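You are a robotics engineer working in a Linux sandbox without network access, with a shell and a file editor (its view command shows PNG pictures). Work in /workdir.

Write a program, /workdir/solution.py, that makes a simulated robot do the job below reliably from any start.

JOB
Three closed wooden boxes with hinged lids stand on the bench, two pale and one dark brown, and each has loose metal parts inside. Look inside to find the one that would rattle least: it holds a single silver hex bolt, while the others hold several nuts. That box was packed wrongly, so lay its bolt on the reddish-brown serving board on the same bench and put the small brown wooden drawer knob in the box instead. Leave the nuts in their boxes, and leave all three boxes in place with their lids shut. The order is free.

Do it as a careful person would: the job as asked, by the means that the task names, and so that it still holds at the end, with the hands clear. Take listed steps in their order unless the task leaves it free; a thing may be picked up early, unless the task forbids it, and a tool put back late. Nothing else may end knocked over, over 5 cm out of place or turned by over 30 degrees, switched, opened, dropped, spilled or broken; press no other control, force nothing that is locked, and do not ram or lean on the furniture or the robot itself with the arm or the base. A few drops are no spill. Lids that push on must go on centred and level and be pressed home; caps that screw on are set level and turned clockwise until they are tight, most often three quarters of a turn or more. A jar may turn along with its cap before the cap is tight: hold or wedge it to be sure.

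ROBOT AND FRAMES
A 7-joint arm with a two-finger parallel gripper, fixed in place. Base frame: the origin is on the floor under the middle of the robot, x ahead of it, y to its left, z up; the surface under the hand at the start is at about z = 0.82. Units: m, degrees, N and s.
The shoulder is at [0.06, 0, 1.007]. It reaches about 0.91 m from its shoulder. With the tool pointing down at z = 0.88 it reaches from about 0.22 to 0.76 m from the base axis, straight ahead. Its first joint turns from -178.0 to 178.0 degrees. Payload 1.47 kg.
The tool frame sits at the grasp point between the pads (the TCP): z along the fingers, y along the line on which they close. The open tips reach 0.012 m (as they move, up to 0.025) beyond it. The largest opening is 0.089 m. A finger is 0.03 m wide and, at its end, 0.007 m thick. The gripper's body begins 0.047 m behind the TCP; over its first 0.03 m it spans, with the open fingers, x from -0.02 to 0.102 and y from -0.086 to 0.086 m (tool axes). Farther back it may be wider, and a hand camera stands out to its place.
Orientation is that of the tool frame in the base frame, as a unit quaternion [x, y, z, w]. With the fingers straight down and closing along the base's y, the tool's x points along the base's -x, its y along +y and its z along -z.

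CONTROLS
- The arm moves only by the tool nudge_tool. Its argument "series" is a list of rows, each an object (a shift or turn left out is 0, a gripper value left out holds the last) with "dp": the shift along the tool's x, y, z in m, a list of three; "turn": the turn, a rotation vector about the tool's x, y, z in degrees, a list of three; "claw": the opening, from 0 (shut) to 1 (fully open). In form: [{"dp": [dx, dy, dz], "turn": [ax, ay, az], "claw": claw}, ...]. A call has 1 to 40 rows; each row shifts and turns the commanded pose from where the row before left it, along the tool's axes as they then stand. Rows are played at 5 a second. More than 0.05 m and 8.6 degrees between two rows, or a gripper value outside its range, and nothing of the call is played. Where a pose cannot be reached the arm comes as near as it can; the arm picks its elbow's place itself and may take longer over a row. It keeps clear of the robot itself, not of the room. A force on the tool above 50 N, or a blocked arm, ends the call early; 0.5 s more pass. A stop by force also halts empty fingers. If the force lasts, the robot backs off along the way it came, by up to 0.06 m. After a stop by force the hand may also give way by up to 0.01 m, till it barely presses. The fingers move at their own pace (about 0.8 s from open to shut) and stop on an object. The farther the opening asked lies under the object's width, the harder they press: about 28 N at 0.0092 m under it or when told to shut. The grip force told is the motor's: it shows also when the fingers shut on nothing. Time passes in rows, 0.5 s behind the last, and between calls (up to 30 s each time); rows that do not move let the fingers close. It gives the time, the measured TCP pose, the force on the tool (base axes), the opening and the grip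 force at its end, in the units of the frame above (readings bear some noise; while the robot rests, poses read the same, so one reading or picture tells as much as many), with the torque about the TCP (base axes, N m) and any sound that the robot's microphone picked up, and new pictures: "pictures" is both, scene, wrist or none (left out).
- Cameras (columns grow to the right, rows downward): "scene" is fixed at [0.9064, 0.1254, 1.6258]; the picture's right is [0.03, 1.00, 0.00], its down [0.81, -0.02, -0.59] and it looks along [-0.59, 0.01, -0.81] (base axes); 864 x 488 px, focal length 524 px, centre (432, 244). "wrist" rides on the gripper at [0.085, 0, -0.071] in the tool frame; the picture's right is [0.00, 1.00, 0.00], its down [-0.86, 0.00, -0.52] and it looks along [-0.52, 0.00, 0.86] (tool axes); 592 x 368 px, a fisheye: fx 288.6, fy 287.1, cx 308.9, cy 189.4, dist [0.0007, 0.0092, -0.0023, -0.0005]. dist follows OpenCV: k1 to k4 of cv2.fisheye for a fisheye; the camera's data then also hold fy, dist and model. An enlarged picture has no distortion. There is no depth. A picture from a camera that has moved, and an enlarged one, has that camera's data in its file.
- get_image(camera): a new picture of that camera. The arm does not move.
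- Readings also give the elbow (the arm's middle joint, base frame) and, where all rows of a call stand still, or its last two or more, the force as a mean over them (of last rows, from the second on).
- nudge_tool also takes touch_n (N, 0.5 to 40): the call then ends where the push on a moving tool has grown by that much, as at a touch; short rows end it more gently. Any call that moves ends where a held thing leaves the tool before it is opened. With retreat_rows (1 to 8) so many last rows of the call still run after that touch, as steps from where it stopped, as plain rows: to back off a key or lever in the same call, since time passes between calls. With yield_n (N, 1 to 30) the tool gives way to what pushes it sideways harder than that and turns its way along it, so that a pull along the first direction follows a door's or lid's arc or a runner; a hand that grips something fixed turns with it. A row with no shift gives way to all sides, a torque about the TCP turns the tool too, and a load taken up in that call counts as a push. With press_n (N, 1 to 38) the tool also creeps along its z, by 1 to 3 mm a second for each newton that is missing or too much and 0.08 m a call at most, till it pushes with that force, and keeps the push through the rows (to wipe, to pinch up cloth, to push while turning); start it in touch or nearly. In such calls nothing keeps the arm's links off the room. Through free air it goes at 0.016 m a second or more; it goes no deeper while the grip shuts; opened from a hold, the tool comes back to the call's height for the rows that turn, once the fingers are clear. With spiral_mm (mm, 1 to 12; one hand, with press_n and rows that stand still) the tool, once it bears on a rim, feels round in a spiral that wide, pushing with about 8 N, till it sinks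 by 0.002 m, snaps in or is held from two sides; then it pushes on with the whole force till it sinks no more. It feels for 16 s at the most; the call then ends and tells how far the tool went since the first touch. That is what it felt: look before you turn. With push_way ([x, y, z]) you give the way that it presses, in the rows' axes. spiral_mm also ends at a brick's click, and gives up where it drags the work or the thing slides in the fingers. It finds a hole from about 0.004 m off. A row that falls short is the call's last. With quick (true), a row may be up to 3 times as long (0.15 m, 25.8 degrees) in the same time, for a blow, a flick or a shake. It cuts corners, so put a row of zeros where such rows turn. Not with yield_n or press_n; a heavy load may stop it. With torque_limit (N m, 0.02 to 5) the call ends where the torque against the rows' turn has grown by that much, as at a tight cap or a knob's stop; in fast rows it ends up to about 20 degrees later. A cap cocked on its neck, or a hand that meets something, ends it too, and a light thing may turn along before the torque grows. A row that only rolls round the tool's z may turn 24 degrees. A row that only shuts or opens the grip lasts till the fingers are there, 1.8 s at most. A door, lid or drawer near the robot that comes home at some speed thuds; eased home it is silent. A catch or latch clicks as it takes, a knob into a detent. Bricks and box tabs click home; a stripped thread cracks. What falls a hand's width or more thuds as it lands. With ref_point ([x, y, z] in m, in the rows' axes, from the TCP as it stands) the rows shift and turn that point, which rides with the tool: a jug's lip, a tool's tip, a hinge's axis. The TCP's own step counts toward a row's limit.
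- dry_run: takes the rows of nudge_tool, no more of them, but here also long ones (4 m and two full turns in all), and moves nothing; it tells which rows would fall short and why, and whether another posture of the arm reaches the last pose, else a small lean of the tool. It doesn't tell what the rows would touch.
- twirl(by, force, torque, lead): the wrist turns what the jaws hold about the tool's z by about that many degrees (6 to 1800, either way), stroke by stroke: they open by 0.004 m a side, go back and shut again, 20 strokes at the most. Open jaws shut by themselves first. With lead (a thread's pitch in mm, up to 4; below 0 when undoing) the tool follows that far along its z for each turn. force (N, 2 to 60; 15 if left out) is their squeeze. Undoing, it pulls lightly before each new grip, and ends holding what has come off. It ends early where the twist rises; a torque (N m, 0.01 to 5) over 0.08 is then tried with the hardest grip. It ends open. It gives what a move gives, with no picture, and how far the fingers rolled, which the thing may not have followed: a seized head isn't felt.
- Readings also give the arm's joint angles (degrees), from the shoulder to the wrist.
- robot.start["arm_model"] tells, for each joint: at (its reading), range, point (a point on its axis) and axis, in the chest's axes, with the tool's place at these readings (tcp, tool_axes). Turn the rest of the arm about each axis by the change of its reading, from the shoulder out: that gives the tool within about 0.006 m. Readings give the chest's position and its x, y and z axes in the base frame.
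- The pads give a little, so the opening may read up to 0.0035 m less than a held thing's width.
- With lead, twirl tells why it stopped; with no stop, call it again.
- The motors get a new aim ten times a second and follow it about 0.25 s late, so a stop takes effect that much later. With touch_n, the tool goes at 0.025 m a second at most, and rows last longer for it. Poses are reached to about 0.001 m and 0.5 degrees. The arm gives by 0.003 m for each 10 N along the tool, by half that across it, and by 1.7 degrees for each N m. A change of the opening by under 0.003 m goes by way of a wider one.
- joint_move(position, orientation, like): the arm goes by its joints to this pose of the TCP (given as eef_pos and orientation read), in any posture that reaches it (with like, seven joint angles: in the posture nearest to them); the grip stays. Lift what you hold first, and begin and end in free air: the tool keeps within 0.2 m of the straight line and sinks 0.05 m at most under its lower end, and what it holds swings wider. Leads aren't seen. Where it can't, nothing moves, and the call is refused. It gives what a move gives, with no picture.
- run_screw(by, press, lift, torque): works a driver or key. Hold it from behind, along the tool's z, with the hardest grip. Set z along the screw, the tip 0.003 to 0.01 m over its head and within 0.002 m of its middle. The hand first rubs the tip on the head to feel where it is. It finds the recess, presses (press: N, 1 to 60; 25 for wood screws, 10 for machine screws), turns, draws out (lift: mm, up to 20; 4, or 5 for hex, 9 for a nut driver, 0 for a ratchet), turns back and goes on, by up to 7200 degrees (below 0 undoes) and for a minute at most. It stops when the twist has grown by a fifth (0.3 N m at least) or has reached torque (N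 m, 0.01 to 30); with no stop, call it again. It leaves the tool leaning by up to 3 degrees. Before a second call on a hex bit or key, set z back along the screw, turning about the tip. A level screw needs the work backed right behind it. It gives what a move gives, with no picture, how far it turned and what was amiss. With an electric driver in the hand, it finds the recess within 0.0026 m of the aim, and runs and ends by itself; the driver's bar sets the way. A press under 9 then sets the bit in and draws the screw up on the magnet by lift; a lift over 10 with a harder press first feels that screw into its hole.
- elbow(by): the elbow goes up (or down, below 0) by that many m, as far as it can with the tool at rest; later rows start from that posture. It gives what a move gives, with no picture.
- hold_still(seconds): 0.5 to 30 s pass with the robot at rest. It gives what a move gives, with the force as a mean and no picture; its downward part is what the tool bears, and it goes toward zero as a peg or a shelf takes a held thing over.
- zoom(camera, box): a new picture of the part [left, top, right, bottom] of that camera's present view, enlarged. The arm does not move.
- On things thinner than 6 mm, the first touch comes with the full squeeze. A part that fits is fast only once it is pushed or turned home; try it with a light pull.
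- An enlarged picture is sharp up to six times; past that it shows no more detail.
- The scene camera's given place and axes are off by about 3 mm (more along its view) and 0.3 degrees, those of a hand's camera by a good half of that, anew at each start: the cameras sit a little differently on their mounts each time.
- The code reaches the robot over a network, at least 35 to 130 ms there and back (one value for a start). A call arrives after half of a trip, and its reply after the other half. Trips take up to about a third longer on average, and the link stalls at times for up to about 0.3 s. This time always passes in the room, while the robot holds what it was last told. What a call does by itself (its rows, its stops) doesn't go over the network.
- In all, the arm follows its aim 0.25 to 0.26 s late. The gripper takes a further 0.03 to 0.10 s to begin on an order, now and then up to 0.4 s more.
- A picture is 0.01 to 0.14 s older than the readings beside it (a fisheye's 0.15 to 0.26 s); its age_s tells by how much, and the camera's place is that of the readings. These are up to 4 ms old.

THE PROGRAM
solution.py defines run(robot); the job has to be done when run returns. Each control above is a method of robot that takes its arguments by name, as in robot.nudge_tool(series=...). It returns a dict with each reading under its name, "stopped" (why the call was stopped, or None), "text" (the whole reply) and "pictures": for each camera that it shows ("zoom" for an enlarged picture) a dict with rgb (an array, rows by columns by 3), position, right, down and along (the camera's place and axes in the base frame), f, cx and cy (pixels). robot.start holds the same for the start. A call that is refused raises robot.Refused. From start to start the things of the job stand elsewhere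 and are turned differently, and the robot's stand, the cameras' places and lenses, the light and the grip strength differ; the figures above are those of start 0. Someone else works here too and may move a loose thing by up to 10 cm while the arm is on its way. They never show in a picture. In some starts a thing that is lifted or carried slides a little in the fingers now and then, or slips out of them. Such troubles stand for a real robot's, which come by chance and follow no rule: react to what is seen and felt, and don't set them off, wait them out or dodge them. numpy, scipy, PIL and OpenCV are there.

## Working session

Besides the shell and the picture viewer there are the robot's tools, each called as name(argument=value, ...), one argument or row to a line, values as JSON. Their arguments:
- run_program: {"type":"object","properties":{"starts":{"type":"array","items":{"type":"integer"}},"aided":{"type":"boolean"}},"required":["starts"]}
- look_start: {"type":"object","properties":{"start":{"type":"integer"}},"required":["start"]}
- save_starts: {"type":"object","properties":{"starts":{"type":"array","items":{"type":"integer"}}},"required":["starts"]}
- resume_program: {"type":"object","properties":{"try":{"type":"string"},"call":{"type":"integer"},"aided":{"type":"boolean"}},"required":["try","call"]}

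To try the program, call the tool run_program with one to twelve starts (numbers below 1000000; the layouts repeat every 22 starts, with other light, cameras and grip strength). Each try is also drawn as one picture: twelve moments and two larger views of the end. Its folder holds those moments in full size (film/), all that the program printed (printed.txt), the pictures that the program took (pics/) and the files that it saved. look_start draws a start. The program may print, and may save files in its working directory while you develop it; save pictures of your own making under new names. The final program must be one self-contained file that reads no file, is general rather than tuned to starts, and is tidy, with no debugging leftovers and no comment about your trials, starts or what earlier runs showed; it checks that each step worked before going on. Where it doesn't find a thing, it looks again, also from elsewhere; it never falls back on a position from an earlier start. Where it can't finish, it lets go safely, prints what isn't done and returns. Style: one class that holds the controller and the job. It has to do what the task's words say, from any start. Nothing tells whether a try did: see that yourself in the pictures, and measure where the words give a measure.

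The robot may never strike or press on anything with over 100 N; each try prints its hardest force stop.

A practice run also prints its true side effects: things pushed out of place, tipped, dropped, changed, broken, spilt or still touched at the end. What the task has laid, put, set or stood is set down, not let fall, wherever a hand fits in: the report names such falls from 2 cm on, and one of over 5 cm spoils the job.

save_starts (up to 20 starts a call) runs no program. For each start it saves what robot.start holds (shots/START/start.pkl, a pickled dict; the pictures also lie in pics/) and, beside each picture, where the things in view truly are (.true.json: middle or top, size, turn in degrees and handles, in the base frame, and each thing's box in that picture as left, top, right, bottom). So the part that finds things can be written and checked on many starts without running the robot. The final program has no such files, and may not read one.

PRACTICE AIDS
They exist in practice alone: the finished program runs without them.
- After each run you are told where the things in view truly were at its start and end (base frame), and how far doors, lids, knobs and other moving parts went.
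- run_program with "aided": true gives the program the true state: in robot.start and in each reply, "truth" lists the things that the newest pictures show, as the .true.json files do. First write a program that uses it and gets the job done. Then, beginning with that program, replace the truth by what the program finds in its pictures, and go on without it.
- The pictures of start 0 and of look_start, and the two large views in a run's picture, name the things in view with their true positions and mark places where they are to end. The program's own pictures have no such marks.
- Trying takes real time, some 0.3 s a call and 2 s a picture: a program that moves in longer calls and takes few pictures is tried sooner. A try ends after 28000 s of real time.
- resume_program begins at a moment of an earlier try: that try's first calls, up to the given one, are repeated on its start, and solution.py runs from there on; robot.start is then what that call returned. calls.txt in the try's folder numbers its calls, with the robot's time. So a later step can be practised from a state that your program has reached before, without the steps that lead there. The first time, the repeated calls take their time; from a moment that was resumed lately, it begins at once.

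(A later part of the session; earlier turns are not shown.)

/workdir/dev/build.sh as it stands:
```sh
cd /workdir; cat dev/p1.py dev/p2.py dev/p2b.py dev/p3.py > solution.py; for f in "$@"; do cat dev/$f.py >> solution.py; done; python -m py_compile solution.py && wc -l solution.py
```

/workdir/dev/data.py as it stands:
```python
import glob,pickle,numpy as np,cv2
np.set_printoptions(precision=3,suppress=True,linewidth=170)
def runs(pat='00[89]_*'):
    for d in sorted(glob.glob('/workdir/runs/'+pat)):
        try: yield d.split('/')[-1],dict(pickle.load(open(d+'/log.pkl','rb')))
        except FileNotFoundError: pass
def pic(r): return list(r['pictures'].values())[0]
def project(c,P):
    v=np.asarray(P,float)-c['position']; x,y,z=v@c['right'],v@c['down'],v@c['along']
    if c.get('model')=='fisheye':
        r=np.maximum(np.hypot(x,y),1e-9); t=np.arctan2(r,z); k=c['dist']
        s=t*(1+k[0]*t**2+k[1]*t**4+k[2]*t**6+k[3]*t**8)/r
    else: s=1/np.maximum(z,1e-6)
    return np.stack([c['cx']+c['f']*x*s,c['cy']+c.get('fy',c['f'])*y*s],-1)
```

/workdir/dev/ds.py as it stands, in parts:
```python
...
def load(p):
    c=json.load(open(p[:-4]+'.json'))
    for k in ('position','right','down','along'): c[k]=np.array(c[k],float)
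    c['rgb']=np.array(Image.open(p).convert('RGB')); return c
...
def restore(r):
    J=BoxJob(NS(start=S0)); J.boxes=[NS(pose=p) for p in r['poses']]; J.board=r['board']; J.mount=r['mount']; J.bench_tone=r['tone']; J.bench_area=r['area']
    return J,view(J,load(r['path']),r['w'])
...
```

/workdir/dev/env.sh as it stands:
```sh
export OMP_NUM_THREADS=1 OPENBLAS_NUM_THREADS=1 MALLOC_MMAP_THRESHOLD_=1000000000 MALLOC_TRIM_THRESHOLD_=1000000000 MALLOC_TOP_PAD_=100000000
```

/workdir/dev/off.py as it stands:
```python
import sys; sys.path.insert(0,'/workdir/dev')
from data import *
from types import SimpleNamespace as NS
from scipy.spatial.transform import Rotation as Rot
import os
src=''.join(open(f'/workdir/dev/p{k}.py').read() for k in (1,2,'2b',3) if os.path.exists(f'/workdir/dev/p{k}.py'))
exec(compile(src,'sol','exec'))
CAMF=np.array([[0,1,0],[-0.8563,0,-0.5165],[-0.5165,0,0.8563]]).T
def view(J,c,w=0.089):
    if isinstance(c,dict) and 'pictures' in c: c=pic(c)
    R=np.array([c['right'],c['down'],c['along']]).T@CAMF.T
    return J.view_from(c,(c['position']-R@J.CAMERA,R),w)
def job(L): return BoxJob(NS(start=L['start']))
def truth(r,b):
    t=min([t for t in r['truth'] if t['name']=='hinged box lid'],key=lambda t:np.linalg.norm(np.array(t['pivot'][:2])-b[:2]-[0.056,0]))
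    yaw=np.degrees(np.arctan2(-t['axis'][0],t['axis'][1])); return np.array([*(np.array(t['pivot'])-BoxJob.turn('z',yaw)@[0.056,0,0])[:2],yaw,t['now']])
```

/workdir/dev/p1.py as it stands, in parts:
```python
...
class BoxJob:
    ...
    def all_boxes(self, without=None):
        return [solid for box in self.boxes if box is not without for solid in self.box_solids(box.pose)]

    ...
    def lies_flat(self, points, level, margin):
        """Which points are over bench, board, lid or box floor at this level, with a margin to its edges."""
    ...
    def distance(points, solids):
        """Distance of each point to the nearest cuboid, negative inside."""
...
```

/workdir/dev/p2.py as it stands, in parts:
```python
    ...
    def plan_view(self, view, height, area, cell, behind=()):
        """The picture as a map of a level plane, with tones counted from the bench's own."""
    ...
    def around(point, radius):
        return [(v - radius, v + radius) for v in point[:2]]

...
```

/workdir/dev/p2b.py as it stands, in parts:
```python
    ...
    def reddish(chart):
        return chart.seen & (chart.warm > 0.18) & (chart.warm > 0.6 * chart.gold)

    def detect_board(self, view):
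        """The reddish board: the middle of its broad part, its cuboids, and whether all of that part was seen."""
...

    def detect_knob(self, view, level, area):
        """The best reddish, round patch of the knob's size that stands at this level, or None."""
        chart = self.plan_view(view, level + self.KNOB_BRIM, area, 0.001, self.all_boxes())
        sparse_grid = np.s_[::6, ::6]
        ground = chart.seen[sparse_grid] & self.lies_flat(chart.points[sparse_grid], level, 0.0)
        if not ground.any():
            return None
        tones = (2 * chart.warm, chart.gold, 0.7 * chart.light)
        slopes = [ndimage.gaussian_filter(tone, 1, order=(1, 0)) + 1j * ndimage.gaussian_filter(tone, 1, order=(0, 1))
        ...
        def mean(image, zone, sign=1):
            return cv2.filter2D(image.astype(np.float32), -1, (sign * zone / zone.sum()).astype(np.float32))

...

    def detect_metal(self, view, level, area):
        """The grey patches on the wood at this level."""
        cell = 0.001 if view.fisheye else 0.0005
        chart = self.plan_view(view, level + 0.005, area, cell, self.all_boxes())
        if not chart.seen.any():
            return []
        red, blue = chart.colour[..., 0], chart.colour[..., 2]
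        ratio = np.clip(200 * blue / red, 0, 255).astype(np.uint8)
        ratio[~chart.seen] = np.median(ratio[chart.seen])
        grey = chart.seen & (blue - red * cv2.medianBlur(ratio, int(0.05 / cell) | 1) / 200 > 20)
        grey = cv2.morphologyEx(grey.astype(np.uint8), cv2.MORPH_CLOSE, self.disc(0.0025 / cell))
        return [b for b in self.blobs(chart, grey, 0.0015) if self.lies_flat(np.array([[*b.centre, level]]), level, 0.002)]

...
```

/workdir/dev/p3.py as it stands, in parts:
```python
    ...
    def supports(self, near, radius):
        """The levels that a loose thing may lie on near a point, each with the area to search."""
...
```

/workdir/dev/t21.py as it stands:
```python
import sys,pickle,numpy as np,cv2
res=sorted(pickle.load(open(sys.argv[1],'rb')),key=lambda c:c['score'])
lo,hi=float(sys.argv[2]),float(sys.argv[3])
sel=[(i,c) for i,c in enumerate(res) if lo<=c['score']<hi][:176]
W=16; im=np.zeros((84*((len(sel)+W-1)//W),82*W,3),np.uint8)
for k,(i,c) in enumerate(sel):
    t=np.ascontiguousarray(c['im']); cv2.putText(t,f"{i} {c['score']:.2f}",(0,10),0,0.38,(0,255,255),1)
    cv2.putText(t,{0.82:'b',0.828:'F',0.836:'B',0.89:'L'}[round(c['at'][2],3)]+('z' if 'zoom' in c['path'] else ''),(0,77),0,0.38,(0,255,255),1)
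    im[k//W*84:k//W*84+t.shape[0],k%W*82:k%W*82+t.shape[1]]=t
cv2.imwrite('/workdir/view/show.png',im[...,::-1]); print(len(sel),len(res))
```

View /workdir/view/show.png

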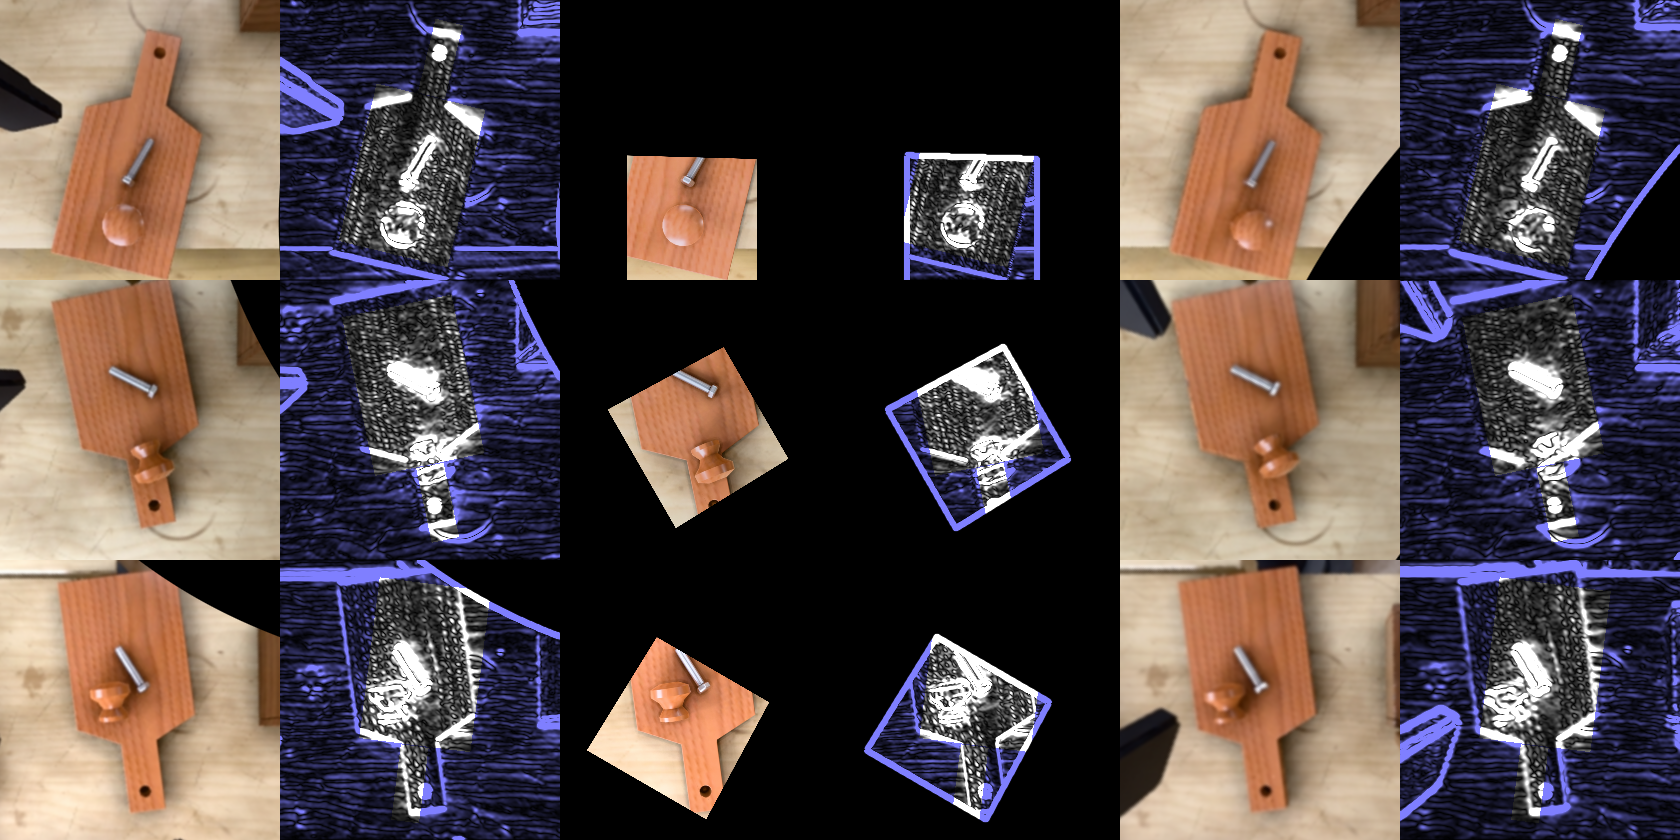

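```bash
cd /workdir && . dev/env.sh; python - <<'E'
def rep(a,b):
    global s
    assert s.count(a)==1,(s.count(a),a)
    s=s.replace(a,b)
p='dev/p2b.py'; s=open(p).read()
i=s.index("    def detect_knob("); j=s.index("    def detect_metal(")
s=s[:i]+'''    def zone_mean(self, image, inner, outer, weight=np.ones_like):
        """A map's mean over a ring round each cell, radii in knob radii, weighted by the direction."""
        spot = np.arange(-32, 33)[:, None] + 1j * np.arange(-32, 33)
        radius = np.abs(spot) * 0.001 / (self.KNOB_WIDTH / 2)
        kernel = ((radius >= inner) & (radius < outer)) * weight(np.angle(spot))
        return cv2.filter2D(image.astype(np.float32), -1, (kernel / np.count_nonzero(kernel)).astype(np.float32))

    def knob_by_colour(self, chart, tones, slopes, level):
        """Score for a round patch that differs from the ground on all sides; unseen cells count as plain ground."""
        ground = chart.seen[::6, ::6] & self.lies_flat(chart.points[::6, ::6], level, 0.0)
        if not ground.any():
            return np.zeros(chart.seen.shape)
        grain = chart.seen * sum(s ** 2 for s in slopes) / (sum(np.abs(s) ** 2 for s in slopes) + 0.03 ** 2)
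        roundness = (self.zone_mean(grain.real, 0.92, 1.08, lambda angle: np.cos(2 * angle))
                     + self.zone_mean(grain.imag, 0.92, 1.08, lambda angle: np.sin(2 * angle)))
        tones = [np.where(chart.seen, tone, np.median(tone[::6, ::6][ground])) for tone in tones]
        faces, contrast = [self.zone_mean(tone, 0, 0.9) for tone in tones], 0.5
        for side in np.arange(4) * np.pi / 2:
            beside = [self.zone_mean(tone, 1.2, 1.7, lambda angle: np.cos(angle - side) > 0.7) for tone in tones]
            contrast = np.minimum(contrast, np.linalg.norm(np.subtract(faces, beside), axis=0))
        return (roundness + 1.6 * contrast) * self.lies_flat_where(chart, roundness + 1.6 * contrast > 0.9, level)

    def knob_by_texture(self, chart, slopes):
        """Score for a patch that breaks the grain of the board, whose colour the knob shares."""
        along = complex(*self.board.solids[0][1][:2, 0])
        rough = np.linalg.norm([(slope / along).real for slope in slopes], axis=0) > THR
        labels, _ = ndimage.label(~self.reddish(chart))
        foreign = (labels > 0) & (np.bincount(labels.ravel())[labels] > 200)
        return self.zone_mean(rough & ~ndimage.binary_dilation(foreign, iterations=4), 0, 1.1)

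'''+s[i:]
s=s.replace(" * self.lies_flat_where(chart, roundness + 1.6 * contrast > 0.9, level)","")
open(p,'w').write(s)
E
cat > dev/t24.py <<'E'
import sys; sys.path.insert(0,'/workdir/dev')
from ds import *
import off
D=pickle.load(open('/workdir/dev/ds.pkl','rb'))
K={'017_start11':(0.735,0.067),'017_start21':(0.626,0.047),'017_start59':(0.455,0.085)}
def one(k):
    R=D[k]; tr=open(k+'/trace.txt').read().split('\n'); out=[]
    tb=[float(l.split()[0]) for l in tr if 'detect_board' in l and 'True' in l][-1]
    r=min([r for r in R if 'wrist' in r['path']],key=lambda r:abs(r['t']-tb)); J,v=restore(r); board=J.detect_board(v)
    xy=K.get(k.split('/')[-1]); t0=[float(l.split()[0]) for l in tr if 'carry_over' in l][-1] if xy else 1e9
    for r in R:
        r['board']=board
        if r['t']>t0+120: break
        J,v=restore(r)
        if np.abs(board.at[:2]-v.position[:2]).max()>1.1*(v.position[2]-0.82)+0.05: continue
        pl=[a for l,a in J.supports(v.position,v.position[2]-0.82) if l==J.BOARD_TOP]
        if not pl: continue
        g=J.plan_view(v,0.86,pl[0],0.001,J.all_boxes())
        if not J.reddish(g).any(): continue
        tones=(2*g.warm,g.gold,0.7*g.light)
        sl=[ndimage.gaussian_filter(t,1,order=(1,0))+1j*ndimage.gaussian_filter(t,1,order=(0,1)) for t in tones]
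        res=[]
        for thr in (0.015,0.02,0.03):
            off.THR=thr; sc=J.knob_by_texture(g,sl); m=sc>0.08
            pts,s=g.points[m],sc[m]; s=s*(J.distance(pts*[1,1,0]+[0,0,0.83],board.solids)<0.004)
            res.append((s.max(),pts[s.argmax()][:2]) if len(s) else (0,np.zeros(2)))
        pos=r['t']>t0
        vis=pos and J.plan_view(v,0.86,J.around(xy,0.02),0.002,J.all_boxes()).seen.mean()>0.9 and np.abs(np.array(xy)-v.position[:2]).max()<(v.position[2]-0.82)
        if pos and not vis: continue
        im=np.clip(J.plan_view(v,0.86,J.around(res[1][1],0.04),0.001).colour-6,0,255).astype(np.uint8)[:80,:80]
        out.append(dict(path=r['path'],pos=pos,res=res,xy=xy,im=im,score=res[1][0],at=[0,0,0.836]))
    return out
if __name__=='__main__':
    from multiprocessing import Pool
    ks=[k for k in D if any(x in k for x in ('017_start11','017_start21','017_start59','013','014','016'))]
    with Pool(2) as P: res=sum(P.map(one,ks,chunksize=1),[])
    pickle.dump([c for c in res if not c['pos']],open('/tmp/neg.pkl','wb'))
    for i in range(3):
        n=np.array([c['res'][i][0] for c in res if not c['pos']]); print('neg',len(n),np.round(np.percentile(n,[50,90,97,99,100]),2))
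        print('pos',' '.join(f"{c['res'][i][0]:.2f}/{1000*np.linalg.norm(c['res'][i][1]-c['xy']):.0f}" for c in res if c['pos']))
E
time python dev/t24.py; python dev/t21.py /tmp/neg.pkl 0.25 1
```

```text
neg 631 [0.23 0.47 0.54 0.57 0.89]
pos 0.79/2 0.71/1 0.74/3 0.89/5 0.87/16 0.78/1 0.73/2 0.51/16 0.85/3 0.56/22 0.73/7 0.87/6 0.83/28 0.50/15 0.51/22 0.75/8 0.49/16 0.80/27 0.91/17 0.85/5 0.84/4 0.94/17 0.89/4 0.88/5 0.90/10 0.88/4 0.86/4 0.86/8 0.84/14 0.90/4 0.87/5 0.89/4 0.86/3 0.89/4 0.86/4 0.91/17 0.52/11 0.89/5 0.87/5 0.89/10 0.88/4 0.85/5
neg 631 [0.17 0.38 0.47 0.49 0.84]
pos 0.68/2 0.60/1 0.57/3 0.76/3 0.81/15 0.67/1 0.62/1 0.48/17 0.73/4 0.49/5 0.66/7 0.78/6 0.74/26 0.40/14 0.44/3 0.69/7 0.39/14 0.72/23 0.86/18 0.79/4 0.77/4 0.89/16 0.83/5 0.81/4 0.83/9 0.82/4 0.79/4 0.78/6 0.75/14 0.84/4 0.80/4 0.82/3 0.79/3 0.83/5 0.79/4 0.87/18 0.49/10 0.83/5 0.81/4 0.82/10 0.82/4 0.78/3
neg 631 [0.13 0.25 0.4  0.41 0.73]
pos 0.51/1 0.45/1 0.39/2 0.58/4 0.60/15 0.48/1 0.44/1 0.41/18 0.56/3 0.40/4 0.54/5 0.64/5 0.60/20 0.28/14 0.35/2 0.55/6 0.25/14 0.60/21 0.78/19 0.65/5 0.65/4 0.80/17 0.70/5 0.68/3 0.67/9 0.70/4 0.66/3 0.62/5 0.63/16 0.71/4 0.68/3 0.69/3 0.64/2 0.71/4 0.67/4 0.81/19 0.44/11 0.71/4 0.68/4 0.70/10 0.69/4 0.65/2
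167 631
real	0m53.514s
user	1m26.835s
sys	0m3.681s
```

View /workdir/view/show.png

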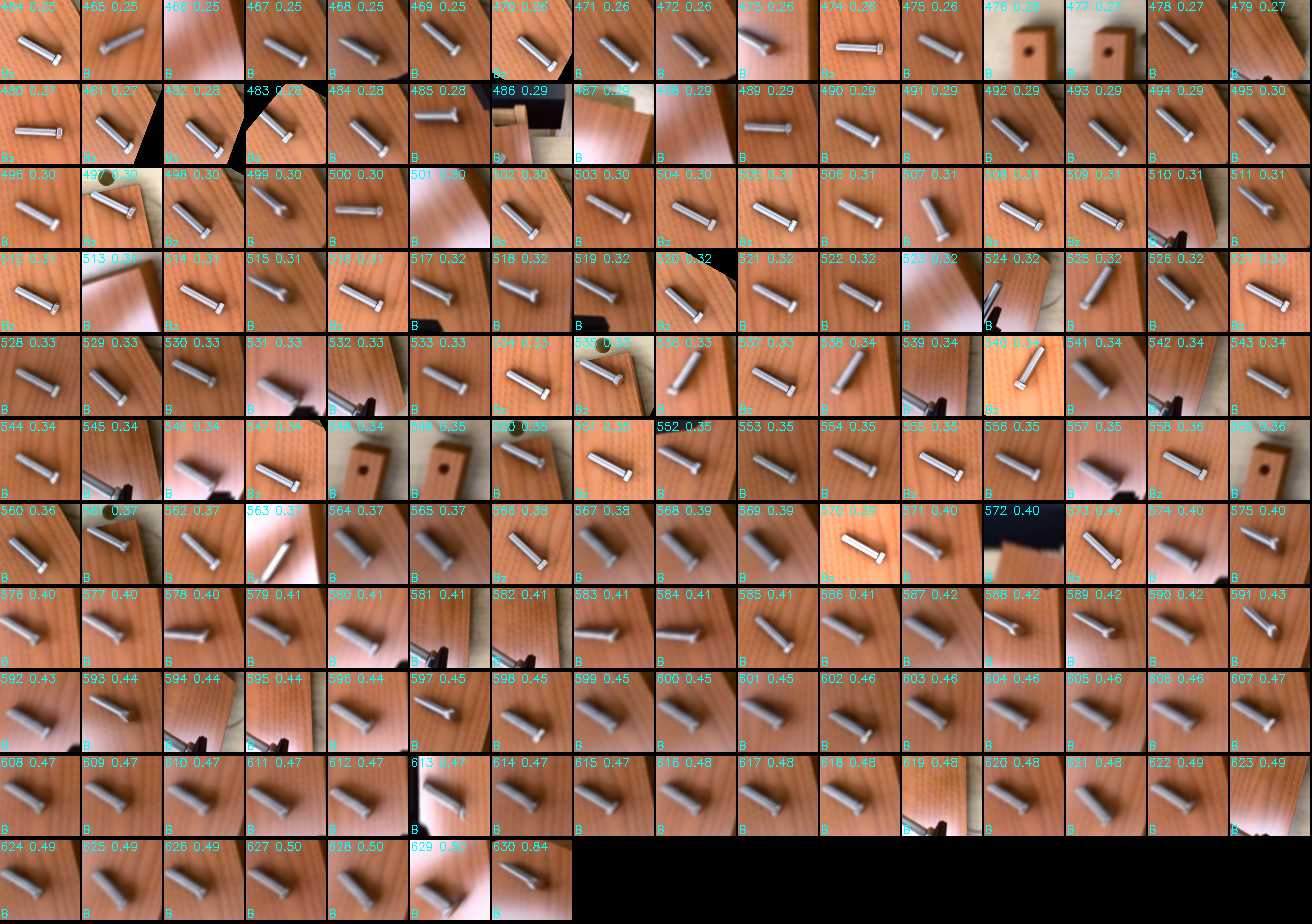

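```bash
cd /workdir && wc -l dev/p1.py dev/p2.py dev/p2b.py dev/p3.py && cat dev/p2b.py
```

```text
  413 dev/p1.py
  280 dev/p2.py
  111 dev/p2b.py
  577 dev/p3.py
 1381 total
    # ---------------------------------------------------------------- finding loose things

    @staticmethod
    def reddish(chart):
        return chart.seen & (chart.warm > 0.18) & (chart.warm > 0.6 * chart.gold)

    def detect_board(self, view):
        """The reddish board: the middle of its broad part, its cuboids, and whether all of that part was seen."""
        chart = self.plan_view(view, self.BOARD_TOP, self.bench_area + [-0.06, 0.06], 0.002, self.all_boxes())
        red = cv2.morphologyEx(self.reddish(chart).astype(np.uint8), cv2.MORPH_CLOSE, self.disc(9))
        bare = np.median(chart.light[chart.seen])
        blobs = [b for b in self.blobs(chart, red, 0.05) if b.warm > 0.22 and b.light > bare - 0.7 and b.length < 0.21]
        if not blobs:
            return None
        body = max(blobs, key=lambda blob: blob.area)
        middle, axes = np.array([*body.middle, self.BENCH + 0.008]), self.turn("z", body.angle)
        along, across = ((chart.points[red > 0] - middle) @ axes[:, :2]).T
        beyond = along[(np.abs(across) < 0.018) & (np.abs(np.abs(along) - 0.12) < 0.025)]
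        handle = middle + np.copysign(0.12, beyond.sum()) * axes[:, 0]
        return Item(at=np.array([*(middle + 0.05 * (handle - middle))[:2], self.BOARD_TOP]),
                    whole=0.14 < body.length < 0.19 and 0.11 < body.breadth < 0.135,
                    solids=[(middle, axes, np.array([0.085, 0.060, 0.008])),
                            (handle, axes, np.array([0.042, 0.018, 0.008]))])

    def zone_mean(self, image, inner, outer, weight=np.ones_like):
        """A map's mean over a ring round each cell, radii in knob radii, weighted by the direction."""
        spot = np.arange(-32, 33)[:, None] + 1j * np.arange(-32, 33)
        radius = np.abs(spot) * 0.001 / (self.KNOB_WIDTH / 2)
        kernel = ((radius >= inner) & (radius < outer)) * weight(np.angle(spot))
        return cv2.filter2D(image.astype(np.float32), -1, (kernel / np.count_nonzero(kernel)).astype(np.float32))

    def knob_by_colour(self, chart, tones, slopes, level):
        """Score for a round patch that differs from the ground on all sides; unseen cells count as plain ground."""
        ground = chart.seen[::6, ::6] & self.lies_flat(chart.points[::6, ::6], level, 0.0)
        if not ground.any():
            return np.zeros(chart.seen.shape)
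        grain = chart.seen * sum(s ** 2 for s in slopes) / (sum(np.abs(s) ** 2 for s in slopes) + 0.03 ** 2)
        roundness = (self.zone_mean(grain.real, 0.92, 1.08, lambda angle: np.cos(2 * angle))
                     + self.zone_mean(grain.imag, 0.92, 1.08, lambda angle: np.sin(2 * angle)))
        tones = [np.where(chart.seen, tone, np.median(tone[::6, ::6][ground])) for tone in tones]
        faces, contrast = [self.zone_mean(tone, 0, 0.9) for tone in tones], 0.5
        for side in np.arange(4) * np.pi / 2:
            beside = [self.zone_mean(tone, 1.2, 1.7, lambda angle: np.cos(angle - side) > 0.7) for tone in tones]
            contrast = np.minimum(contrast, np.linalg.norm(np.subtract(faces, beside), axis=0))
        return (roundness + 1.6 * contrast)

    def knob_by_texture(self, chart, slopes):
        """Score for a patch that breaks the grain of the board, whose colour the knob shares."""
        along = complex(*self.board.solids[0][1][:2, 0])
        rough = np.linalg.norm([(slope / along).real for slope in slopes], axis=0) > THR
        labels, _ = ndimage.label(~self.reddish(chart))
        foreign = (labels > 0) & (np.bincount(labels.ravel())[labels] > 200)
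        return self.zone_mean(rough & ~ndimage.binary_dilation(foreign, iterations=4), 0, 1.1)

    def detect_knob(self, view, level, area):
        """The best reddish, round patch of the knob's size that stands at this level, or None."""
        chart = self.plan_view(view, level + self.KNOB_BRIM, area, 0.001, self.all_boxes())
        sparse_grid = np.s_[::6, ::6]
        ground = chart.seen[sparse_grid] & self.lies_flat(chart.points[sparse_grid], level, 0.0)
        if not ground.any():
            return None
        tones = (2 * chart.warm, chart.gold, 0.7 * chart.light)
        slopes = [ndimage.gaussian_filter(tone, 1, order=(1, 0)) + 1j * ndimage.gaussian_filter(tone, 1, order=(0, 1))
                  for tone in tones]
        grain = chart.seen * sum(s ** 2 for s in slopes) / (sum(np.abs(s) ** 2 for s in slopes) + 0.03 ** 2)
        spot = np.arange(-32, 33)[:, None] + 1j * np.arange(-32, 33)
        radius, angle = np.abs(spot) * chart.cell / (self.KNOB_WIDTH / 2), np.angle(spot)
        face, rim, beside = radius < 0.9, np.abs(radius - 1) < 0.08, np.abs(radius - 1.45) < 0.25

        def mean(image, zone, sign=1):
            return cv2.filter2D(image.astype(np.float32), -1, (sign * zone / zone.sum()).astype(np.float32))

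        roundness = mean(grain.real, rim, np.cos(2 * angle)) + mean(grain.imag, rim, np.sin(2 * angle))
        tones = [np.where(chart.seen, tone, np.median(tone[sparse_grid][ground])) for tone in tones]
        own, contrast = [mean(tone, face) for tone in tones], 0.5
        for side in np.arange(4) * np.pi / 2:
            zone = beside & (np.cos(angle - side) > 0.7)
            contrast = np.minimum(contrast, np.sqrt(sum((a - mean(tone, zone)) ** 2 for a, tone in zip(own, tones))))
        score = (roundness + 1.6 * contrast) * (mean(self.reddish(chart), face) > 0.6)
        points, score = chart.points[score > 0.9], score[score > 0.9]
        score *= self.lies_flat(points, level, 0.019 if level == self.BOARD_TOP else 0.010)
        if not score.any():
            return None
        return Item(at=np.array([*points[score.argmax(), :2], level]), angle=0.0, score=score.max())

    def detect_metal(self, view, level, area):
        """The grey patches on the wood at this level."""
        cell = 0.001 if view.fisheye else 0.0005
        chart = self.plan_view(view, level + 0.005, area, cell, self.all_boxes())
        if not chart.seen.any():
            return []
        red, blue = chart.colour[..., 0], chart.colour[..., 2]
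        ratio = np.clip(200 * blue / red, 0, 255).astype(np.uint8)
        ratio[~chart.seen] = np.median(ratio[chart.seen])
        grey = chart.seen & (blue - red * cv2.medianBlur(ratio, int(0.05 / cell) | 1) / 200 > 20)
        grey = cv2.morphologyEx(grey.astype(np.uint8), cv2.MORPH_CLOSE, self.disc(0.0025 / cell))
        return [b for b in self.blobs(chart, grey, 0.0015) if self.lies_flat(np.array([[*b.centre, level]]), level, 0.002)]

    def detect_bolt(self, view, level, area):
        """The patch of metal at this level that is most like the bolt, long and slim, or None."""
        slim = [b for b in self.detect_metal(view, level, area)
                if abs(b.length - self.BOLT_LENGTH) < 0.009 and b.breadth < 0.018 and b.area < 0.0115 * b.length]
        if not slim:
            return None
        blob = min(slim, key=lambda b: abs(b.length - self.BOLT_LENGTH))
        axis = np.linalg.eigh(np.cov(blob.xy.T))[1][:, 1]
        along = (blob.xy - blob.centre) @ axis
        middle = blob.centre + axis * (along.min() + along.max()) / 2
        return Item(at=np.array([*middle, level]), angle=np.degrees(np.arctan2(axis[1], axis[0])),
                    score=1.4 - 45 * abs(blob.length - self.BOLT_LENGTH))
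```

```bash
cd /workdir && cat dev/p1.py
```

```text
"""Find the box with the single bolt, lay the bolt on the red board and put the knob in its place."""
import itertools
from types import SimpleNamespace as Item

import cv2
import numpy as np
from scipy import ndimage, sparse
from scipy.sparse.csgraph import dijkstra
from scipy.spatial.transform import Rotation


class BoxJob:
    """Arm control, vision and the job itself. Metres, degrees and newtons, in the base frame."""

    BENCH = 0.82
    FLOOR = BENCH + 0.008
    BOARD_TOP = BENCH + 0.016
    LID_TOP = BENCH + 0.070
    WORK_AREA = ((0.28, 0.92), (-0.30, 0.76))
    UP = np.array([0.0, 0.0, 1.0])
    CORNERS = np.array(list(itertools.product((-1, 1), repeat=3)))

    # A box's pose is (x, y, yaw, lid angle); its own x runs from the tab to the hinge.
    BODY = np.array([0.055, 0.0795, 0.030])
    WALL = 0.009
    HINGE = np.array([0.056, 0.0, 0.060])
    LID = (np.array([-0.056, 0.0, 0.0055]), np.array([0.0547, 0.079, 0.0047]))
    TAB = (np.array([-0.1185, 0.0, 0.005]), np.array([0.008, 0.020, 0.004]))
    TAB_GRIP = np.array([-0.123, 0.0, 0.0055])
    LID_OPEN = 97.0

    BOLT_LENGTH = 0.050
    BOLT_SHANK = 0.008
    KNOB_WIDTH = 0.037
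    KNOB_HEIGHT = 0.034
    KNOB_BRIM = 0.024
    SURE = 1.1  # a sighting that scores less is doubtful

    FULL_OPEN = 0.089
    CAMERA = np.array([0.085, 0.0, -0.071])
    CAMERA_LEAN = 31.0
    PAD_CORNER = np.array([-0.009, 0.0, 0.020])

    def __init__(self, robot):
        self.robot = robot
        self.state = robot.start
        model = robot.start["arm_model"]
        self.joint_zero = np.array(model["at"], float)
        self.joint_range = np.array(model["range"], float)
        self.joint_points = np.array(model["point"], float) + robot.start["chest position"]
        axes = np.array(model["axis"], float)
        self.joint_axes = axes / np.linalg.norm(axes, axis=1, keepdims=True)
        self.tool_zero = (np.array(model["tcp"], float) + robot.start["chest position"],
                          Rotation.from_matrix(np.array(model["tool_axes"], float).T).as_matrix())
        self.hand_clouds = {}
        self.mount = np.zeros(6)
        self.bench_tone = np.array([0.14, 0.18])
        self.bench_area = np.array(self.WORK_AREA)
        self.boxes = []
        self.board = None
        self.bolt = Item(name="bolt", at=None, angle=0.0, dropped=False, detect=self.detect_bolt,
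                         grip_height=0.005, tip_gap=0.001, ample_room=0.006)
        self.knob = Item(name="knob", at=None, angle=0.0, dropped=False, detect=self.detect_knob,
                         grip_height=self.KNOB_BRIM, tip_gap=0.007, ample_room=0.012)
        self.held = None
        self.bolt_box = None
        self.bench_map = None

    # ---------------------------------------------------------------- geometry

    @staticmethod
    def turn(axis, angle):
        c, s = np.cos(np.radians(angle)), np.sin(np.radians(angle))
        if axis == "z":
            return np.array([[c, -s, 0], [s, c, 0], [0, 0, 1.0]])
        return np.array([[c, 0, s], [0, 1.0, 0], [-s, 0, c]])

    def hand(self, yaw, lean=0.0):
        """Tool axes with the fingers down, leaning towards the heading `yaw`, the camera behind them."""
        return self.turn("z", yaw) @ self.turn("y", -lean) @ np.diag([-1.0, 1.0, -1.0])

    def heading(self, point):
        x, y = np.asarray(point)[:2] - self.joint_points[0, :2]
        return float(np.degrees(np.arctan2(y, x)))

    @staticmethod
    def tip(width):
        """How far the fingertips reach beyond the TCP at this opening."""
        return 0.055 * np.sqrt(1 - (width / 0.11 - 0.148) ** 2) - 0.030

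    def box_parts(self, pose):
        """Body, lid and tab as cuboids (centre, axes, half sizes)."""
        axes = self.turn("z", pose[2])
        foot = np.array([pose[0], pose[1], self.BENCH])
        hinge, swung = foot + axes @ self.HINGE, axes @ self.turn("y", pose[3])
        return [(foot + self.BODY[2] * self.UP, axes, self.BODY)] + [
            (hinge + swung @ centre, swung, half) for centre, half in (self.LID, self.TAB)]

    def box_solids(self, pose):
        """The cuboids that a hand can meet: an open box is hollow."""
        parts = self.box_parts(pose)
        if pose[3] < 45:
            return parts
        centre, axes, half = parts[0]
        walls = []
        for axis, side in ((0, -1), (0, 1), (1, -1), (1, 1), (2, -1)):
            size = half.copy()
            size[axis] = (self.WALL if axis < 2 else self.FLOOR - self.BENCH) / 2
            walls.append((centre + side * (half[axis] - size[axis]) * axes[:, axis], axes, size))
        return walls + parts[1:]

    def all_boxes(self, without=None):
        return [solid for box in self.boxes if box is not without for solid in self.box_solids(box.pose)]

    def obstacles(self, without=None):
        solids = self.all_boxes(without) + ([] if self.board is None else self.board.solids)
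        if self.knob.at is not None and self.knob is not without and self.knob is not self.held:
            half = np.array([self.KNOB_WIDTH, self.KNOB_WIDTH, self.KNOB_HEIGHT]) / 2
            solids.append((self.knob.at + half[2] * self.UP, np.eye(3), half))
        return solids

    def lies_flat(self, points, level, margin):
        """Which points are over bench, board, lid or box floor at this level, with a margin to its edges."""
        flat = ((points[..., :2] > self.bench_area[:, 0] - 0.02)
                & (points[..., :2] < self.bench_area[:, 1] + 0.02)).all(-1) | (level > self.BENCH)
        for grow in (-margin, margin):
            height = np.full(flat.shape, self.BENCH)
            for centre, axes, half in self.obstacles(without=self.knob):
                if axes[2, 2] > 0.99:
                    over = (np.abs((points - centre)[..., :2] @ axes[:2, :2]) < half[:2] + grow).all(-1)
                    height[over] = np.maximum(height[over], centre[2] + half[2])
            flat &= np.abs(height - level) < 0.003
        return flat

    @staticmethod
    def distance(points, solids):
        """Distance of each point to the nearest cuboid, negative inside."""
        nearest = np.full(points.shape[:-1], 1.0)
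        for centre, axes, half in solids:
            out = np.abs((points - centre) @ axes) - half
            gap = np.linalg.norm(np.maximum(out, 0), axis=-1) + np.minimum(out.max(-1), 0)
            nearest = np.minimum(nearest, gap)
        return nearest

    def hand_parts(self, width):
        """Points on the fingers' parts, then on the rest of the hand, in tool axes."""
        key = round(width, 3)
        if key not in self.hand_clouds:
            y, z = key / 2, self.tip(key)
            finger = [(0.016, y, y + 0.007, z - 0.008, z), (0.016, y, y + 0.014, z - 0.040, z - 0.007),
                      (0.015, y, y + 0.022, z - 0.056, z - 0.033), (0.015, y - 0.008, y + 0.036, z - 0.068, z - 0.056),
                      (0.010, y - 0.008, 0.056 + 0.74 * y, z - 0.095, z - 0.060 - 0.2 * y)]
            blocks = [((-x, x), (s * y0, s * y1), (z0, z1)) for x, y0, y1, z0, z1 in finger for s in (-1, 1)]
            blocks += [((-0.026, 0.029), (-0.052, 0.052), (-0.080, -0.042)),
                       ((-0.033, 0.034), (-0.052, 0.052), (-0.120, -0.080)),
                       ((-0.039, 0.039), (-0.048, 0.048), (-0.210, -0.120)),
                       ((-0.012, 0.012), (-0.075, 0.075), (-0.175, -0.148)),
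                       ((-0.058, -0.030), (-0.020, 0.020), (-0.118, -0.078)),
                       ((0.035, 0.085), (-0.010, 0.010), (-0.125, -0.092)),
                       ((0.075, 0.108), (-0.016, 0.016), (-0.098, -0.062))]
            clouds = []
            for block in blocks:
                ticks = [np.linspace(a, b, 2 + int(abs(b - a) / 0.011)) for a, b in block]
                grid = np.stack(np.meshgrid(*ticks, indexing="ij"), -1)
                skin = np.ones(grid.shape[:3], bool)
                skin[1:-1, 1:-1, 1:-1] = False
                clouds.append(grid[skin])
            self.hand_clouds[key] = clouds
        return self.hand_clouds[key]

    def clearance(self, poses, width, solids, ground=None, load=None):
        """Least gap, up to 25 mm, between the hand with its load and the solids and the bench.

        With `ground`, the fingers are meant to come down to that level, and nothing under it counts for them.
        """
        clouds = self.hand_parts(width)
        fingers = np.vstack(clouds[:4] + ([] if load is None else [load]))
        rest = np.vstack(clouds[4:])
        higher = solids if ground is None else [
            s for s in solids if s[0][2] + np.abs(s[1][2]) @ s[2] > ground + 0.003]
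        least = 0.025
        for cloud, near, level in ((fingers, higher, self.BENCH if ground is None else 0), (rest, solids, self.BENCH)):
            points = np.concatenate([p + cloud @ axes.T for p, axes in poses]).T.copy()
            low, high = points.min(1), points.max(1)
            least = min(least, low[2] - level)
            for solid in near:
                reach = np.abs(solid[1]) @ solid[2] + max(least, 0)
                if (solid[0] + reach > low).all() and (solid[0] - reach < high).all():
                    close = points[:, (np.abs(points - solid[0][:, None]) < reach[:, None]).all(0)]
                    least = self.distance(close.T, [solid]).min(initial=least)
        return least

    # ---------------------------------------------------------------- kinematics

    def forward(self, joints):
        """Tool pose, and each joint's point and axis."""
        steps = Rotation.from_rotvec(self.joint_axes * np.radians(joints - self.joint_zero)[:, None]).as_matrix()
        rot, shift, points, axes = np.eye(3), np.zeros(3), [], []
        for point, axis, step in zip(self.joint_points, self.joint_axes, steps):
            points.append(rot @ point + shift)
            axes.append(rot @ axis)
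            shift = shift + rot @ (point - step @ point)
            rot = rot @ step
        return rot @ self.tool_zero[0] + shift, rot @ self.tool_zero[1], np.array(points), np.array(axes)

    def inverse(self, position, axes, seed=None):
        """Joint angles with the elbow on top and room to every limit, or None."""
        if seed is None:
            heading = self.heading(position)
            yaw = np.degrees(np.arctan2(-axes[0, 1], axes[1, 1]))
            seed = [heading, 15, 0, 95, 0, 65, (heading - yaw) % 360 - 180]
        joints, free = np.array(seed, float), [0, 1, 3, 4, 5, 6]
        for _ in range(30):
            p, rot, points, spins = self.forward(joints)
            error = np.r_[position - p, 0.3 * Rotation.from_matrix(axes @ rot.T).as_rotvec()]
            if np.linalg.norm(error) < 3e-4:
                joints[6] = (joints[6] + 180) % 360 - 180
                inside = (joints > self.joint_range[:, 0] + 10) & (joints < self.joint_range[:, 1] - 10)
                return joints if inside.all() and 38 < joints[3] < 162 and joints[5] > 12 else None
            jac = np.hstack([np.cross(spins, p - points), 0.3 * spins])[free].T
            step = np.degrees(jac.T @ np.linalg.solve(jac @ jac.T + 1e-5 * np.eye(6), error))
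            joints[free] += step * min(1.0, 20 / np.abs(step).max())
        return None

    def arm_clearance(self, poses, solids):
        """Least gap between wrist and forearm and the solids along these poses; negative if out of reach."""
        joints, balls = None, []
        for position, axes in poses:
            before, joints = joints, self.inverse(position, axes, joints)
            if joints is None or (before is not None and np.abs(joints - before).max() > 60):
                return -1.0
            _, _, points, spins = self.forward(joints)
            balls += [position - 0.23 * axes[:, 2], points[5] + 0.04 * spins[5], points[5] - 0.04 * spins[5]]
            balls += list(np.linspace(points[5], points[3], 10))
        return self.distance(np.array(balls), solids).min() - 0.05

    @staticmethod
    def subdivide(poses, step, angle):
        """The poses after the first, with enough of them in between."""
        out = []
        for (p0, axes0), (p1, axes1) in zip(poses, poses[1:]):
            spin = Rotation.from_matrix(axes0.T @ axes1).as_rotvec()
            count = max(1, int(np.ceil(max(np.linalg.norm(p1 - p0) / step, np.degrees(np.linalg.norm(spin)) / angle))))
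            out += [(p0 + (p1 - p0) * k / count, axes0 @ Rotation.from_rotvec(spin * k / count).as_matrix())
                    for k in range(1, count + 1)]
        return out

    def route(self, start, goal, width, load=None):
        """A short, clear way between two poses, or None. Its stops are a position and the share of the turn made."""
        ends = [self.inverse(*start), self.inverse(*goal)]
        if ends[1] is None:
            return None
        if ends[0] is None:
            ends[0] = self.joints
        solids, turned = self.obstacles(), np.abs(ends[1] - ends[0])[4:].max()
        attitudes = [start[1], *(self.forward(joints)[1] for joints in np.linspace(*ends, 41)[1:-1]), goal[1]]
        first, last = np.array([*start[0], 0]), np.array([*goal[0], 1])
        tight = [(pose[0], self.clearance([pose], width, solids, load=load) - 0.002) for pose in (start, goal)]

        def leg(a, b, need=0.018):
            count = int(max(np.linalg.norm(b[:3] - a[:3]) / 0.02, abs(b[3] - a[3]) * turned / 12)) + 1
            poses = [(stop[:3], attitudes[round(40 * stop[3])]) for stop in np.linspace(a, b, count + 1)[1:]]
            for part in (poses[k:k + 2] for k in range(0, count, 2)):
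                allowed = [gap + 0.1 * max(np.linalg.norm(p - end) - 0.04, 0) for end, gap in tight for p, _ in part]
                if self.clearance(part, width, solids, load=load) < min(need, *allowed):
                    return None
            return poses if self.arm_clearance(poses, solids) > 0.008 else None

        direct = leg(first, last)
        if direct is not None:
            return direct
        cloud = np.vstack(self.hand_parts(width) + ([] if load is None else [load]))
        stops, cost = self.lattice(np.linspace(*ends, 2 + int(turned / 25)), attitudes, cloud, solids, load is not None)
        doors = []
        for end in (first, last):
            far = np.linalg.norm((stops - end) * [1, 1, 1, 9], axis=-1) + 9 * np.isinf(cost)
            doors.append([k for k in np.argsort(far, axis=None)[:14] if far.flat[k] < 0.2 and (
                leg(first, stops.reshape(-1, 4)[k]) if end is first else leg(stops.reshape(-1, 4)[k], last))])
        path = [first, *stops.reshape(-1, 4)[self.cheapest_path(cost, *doors)], last]
        way, here = [], 0
        while here < len(path) - 1:
            for there in range(len(path) - 1, here, -1):
                poses = leg(path[here], path[there], 0.018 if there > here + 1 else 0.006)
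                if poses is not None:
                    break
            else:
                return None
            way, here = way + poses, there
        return way

    def lattice(self, postures, attitudes, cloud, solids, loaded):
        """Stops 3 cm apart at each stage of a turn, and what each costs: a load is to stay low and over the bench."""
        corner, margin, cell = np.array([0.30, -0.12, 0.885]), 27, 0.01
        shape = np.array([18, 26, 11])
        filled = np.zeros(3 * shape + 2 * margin, bool)
        grid = corner + cell * (np.moveaxis(np.indices(filled.shape, np.int16), 0, -1) - margin)
        filled[grid[..., 2] < self.BENCH + 0.02] = True
        for solid in solids:
            reach = np.abs(solid[1]) @ solid[2] + 0.03
            window = tuple(slice(*np.maximum(np.round((np.array([c - r, c + r]) - o) / cell).astype(int) + margin, 0))
                           for c, r, o in zip(solid[0], reach, corner))
            filled[window] |= self.distance(grid[window], [solid]) < 0.021
        places = grid[margin:-margin:3, margin:-margin:3, margin:-margin:3]
        price = 1 + loaded * (15 * (places[..., 2] - 0.87) + 5 * (places[..., 0] < self.bench_area[0, 0] + 0.07))
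        stops, costs = [], []
        for share, joints in zip(np.linspace(0, 1, len(postures)), postures):
            axes = attitudes[round(40 * share)]
            wrist = places - 0.27 * axes[:, 2] - self.joint_points[1]
            roll = joints[6] + np.degrees(np.arctan2(wrist[..., 1], wrist[..., 0])) - joints[0]
            blocked = (np.abs(np.linalg.norm(wrist, axis=-1) - 0.48) > 0.22) | (np.abs(roll) > 164)
            for x, y, z in np.unique(np.round(cloud @ axes.T / cell).astype(int), axis=0) + margin:
                blocked |= filled[x:x + 3 * shape[0]:3, y:y + 3 * shape[1]:3, z:z + 3 * shape[2]:3]
            stops.append(np.concatenate([places, np.full((*shape, 1), share)], -1))
            costs.append(np.where(blocked, np.inf, price))
        return np.array(stops), np.array(costs)

    @staticmethod
    def cheapest_path(cost, entries, exits):
        """Flat indices of the cheapest chain of neighbouring cells from an entry to an exit; empty if there is none."""
        if not entries or not exits:
            return []
        index, flat = np.arange(cost.size).reshape(cost.shape), cost.ravel()
        a, b = (np.concatenate([np.delete(index, end, axis).ravel() for axis in range(cost.ndim)]) for end in (0, -1))
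        free = np.isfinite(flat[a] + flat[b])
        graph = sparse.csr_matrix(((flat[a] + flat[b])[free], (a[free], b[free])), shape=(cost.size,) * 2)
        total, before, _ = dijkstra(graph, False, entries, return_predecessors=True, min_only=True)
        path = [min(exits, key=lambda k: total[k])]
        while before[path[0]] >= 0:
            path.insert(0, before[path[0]])
        return path if np.isfinite(total[path[-1]]) else []

    # ---------------------------------------------------------------- moving

    @property
    def pose(self):
        return np.array(self.state["eef_pos"], float), Rotation.from_quat(self.state["orientation"]).as_matrix()

    @property
    def joints(self):
        return np.array(self.state["joint angles"], float)

    @property
    def width(self):
        return float(self.state["width"])

    def follow(self, poses, step=0.035, width=None, **options):
        """Go through the poses; tell why the arm stopped early, if it did."""
        track = [self.pose] + self.subdivide([self.pose] + list(poses), step, 7.5)
        rows = [{"dp": (a.T @ (q - p)).tolist(), "turn": Rotation.from_matrix(a.T @ b).as_rotvec(degrees=True).tolist()}
                for (p, a), (q, b) in zip(track, track[1:])]
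        if width is not None:
            rows[0]["claw"] = min(1.0, width / self.FULL_OPEN)
        for k in range(0, len(rows), 40):
            self.state = self.robot.nudge_tool(series=rows[k:k + 40], **options)
            if self.state["stopped"]:
                return str(self.state["stopped"])
        return None

    def set_opening(self, width):
        self.state = self.robot.nudge_tool(series=[{"claw": float(np.clip(width / self.FULL_OPEN, 0, 1))}] * 2)

    def settle(self, goal):
        """Take out what is left of the error at a pose, and make sure that the hand is there."""
        for _ in range(2):
            if np.linalg.norm(self.pose[0] - goal[0]) > 0.0018:
                self.follow([goal], step=0.01)
        if np.linalg.norm(self.pose[0] - goal[0]) > 0.008:
            raise RuntimeError("the hand did not get where it was sent")

    def travel(self, goal, width=None):
        """Go through free air to a pose, with the fingers at `width` or as they are."""
        load = None if self.held is None else self.held.grip.load
        way = self.route(self.pose, goal, max(self.width, width or 0), load)
        if way is None:
            raise RuntimeError("there is no clear way for the hand")
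        stopped = self.follow(self.thin(way), step=0.045, width=width)
        self.check_hold()
        if stopped:
            raise RuntimeError(f"the arm was stopped on its way ({stopped})")
        if abs(self.joints[2]) > 15:
            self.state = self.robot.elbow(by=0.1)
        self.settle(goal)

    def thin(self, poses):
        """Every pose is kept where the way bends, every other one along straight stretches."""
        kept, skipped = [poses[0]], False
        for here, after in zip(poses[1:], poses[2:]):
            straight = np.linalg.norm(here[0] - (kept[-1][0] + after[0]) / 2) < 0.002
            skipped = straight and not skipped
            if not skipped:
                kept.append(here)
        return kept + poses[-1:]

    def feel_down(self, lowest):
        """Sink slowly till the hand bears on something; tell whether it did."""
        position, axes = self.pose
        goal = np.array([position[0], position[1], lowest])
        return self.follow([(goal, axes)], step=0.0012, touch_n=3.0) is not None

    def shift(self, offset, step=0.02, **options):
        position, axes = self.pose
        return self.follow([(position + offset, axes)], step=step, **options)

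    def check_hold(self):
        """Notice when the thing in the hand is gone; it is then looked for under the hand first."""
        thing = self.held
        if thing is not None and abs(self.width - thing.grip.width) > 0.005:
            self.set_opening(0)
            if self.width < 0.003:
                self.held, thing.dropped = None, True
                thing.at = np.array([*self.pose[0][:2], self.BENCH])
                raise RuntimeError(f"the {thing.name} slipped out of the fingers")
```

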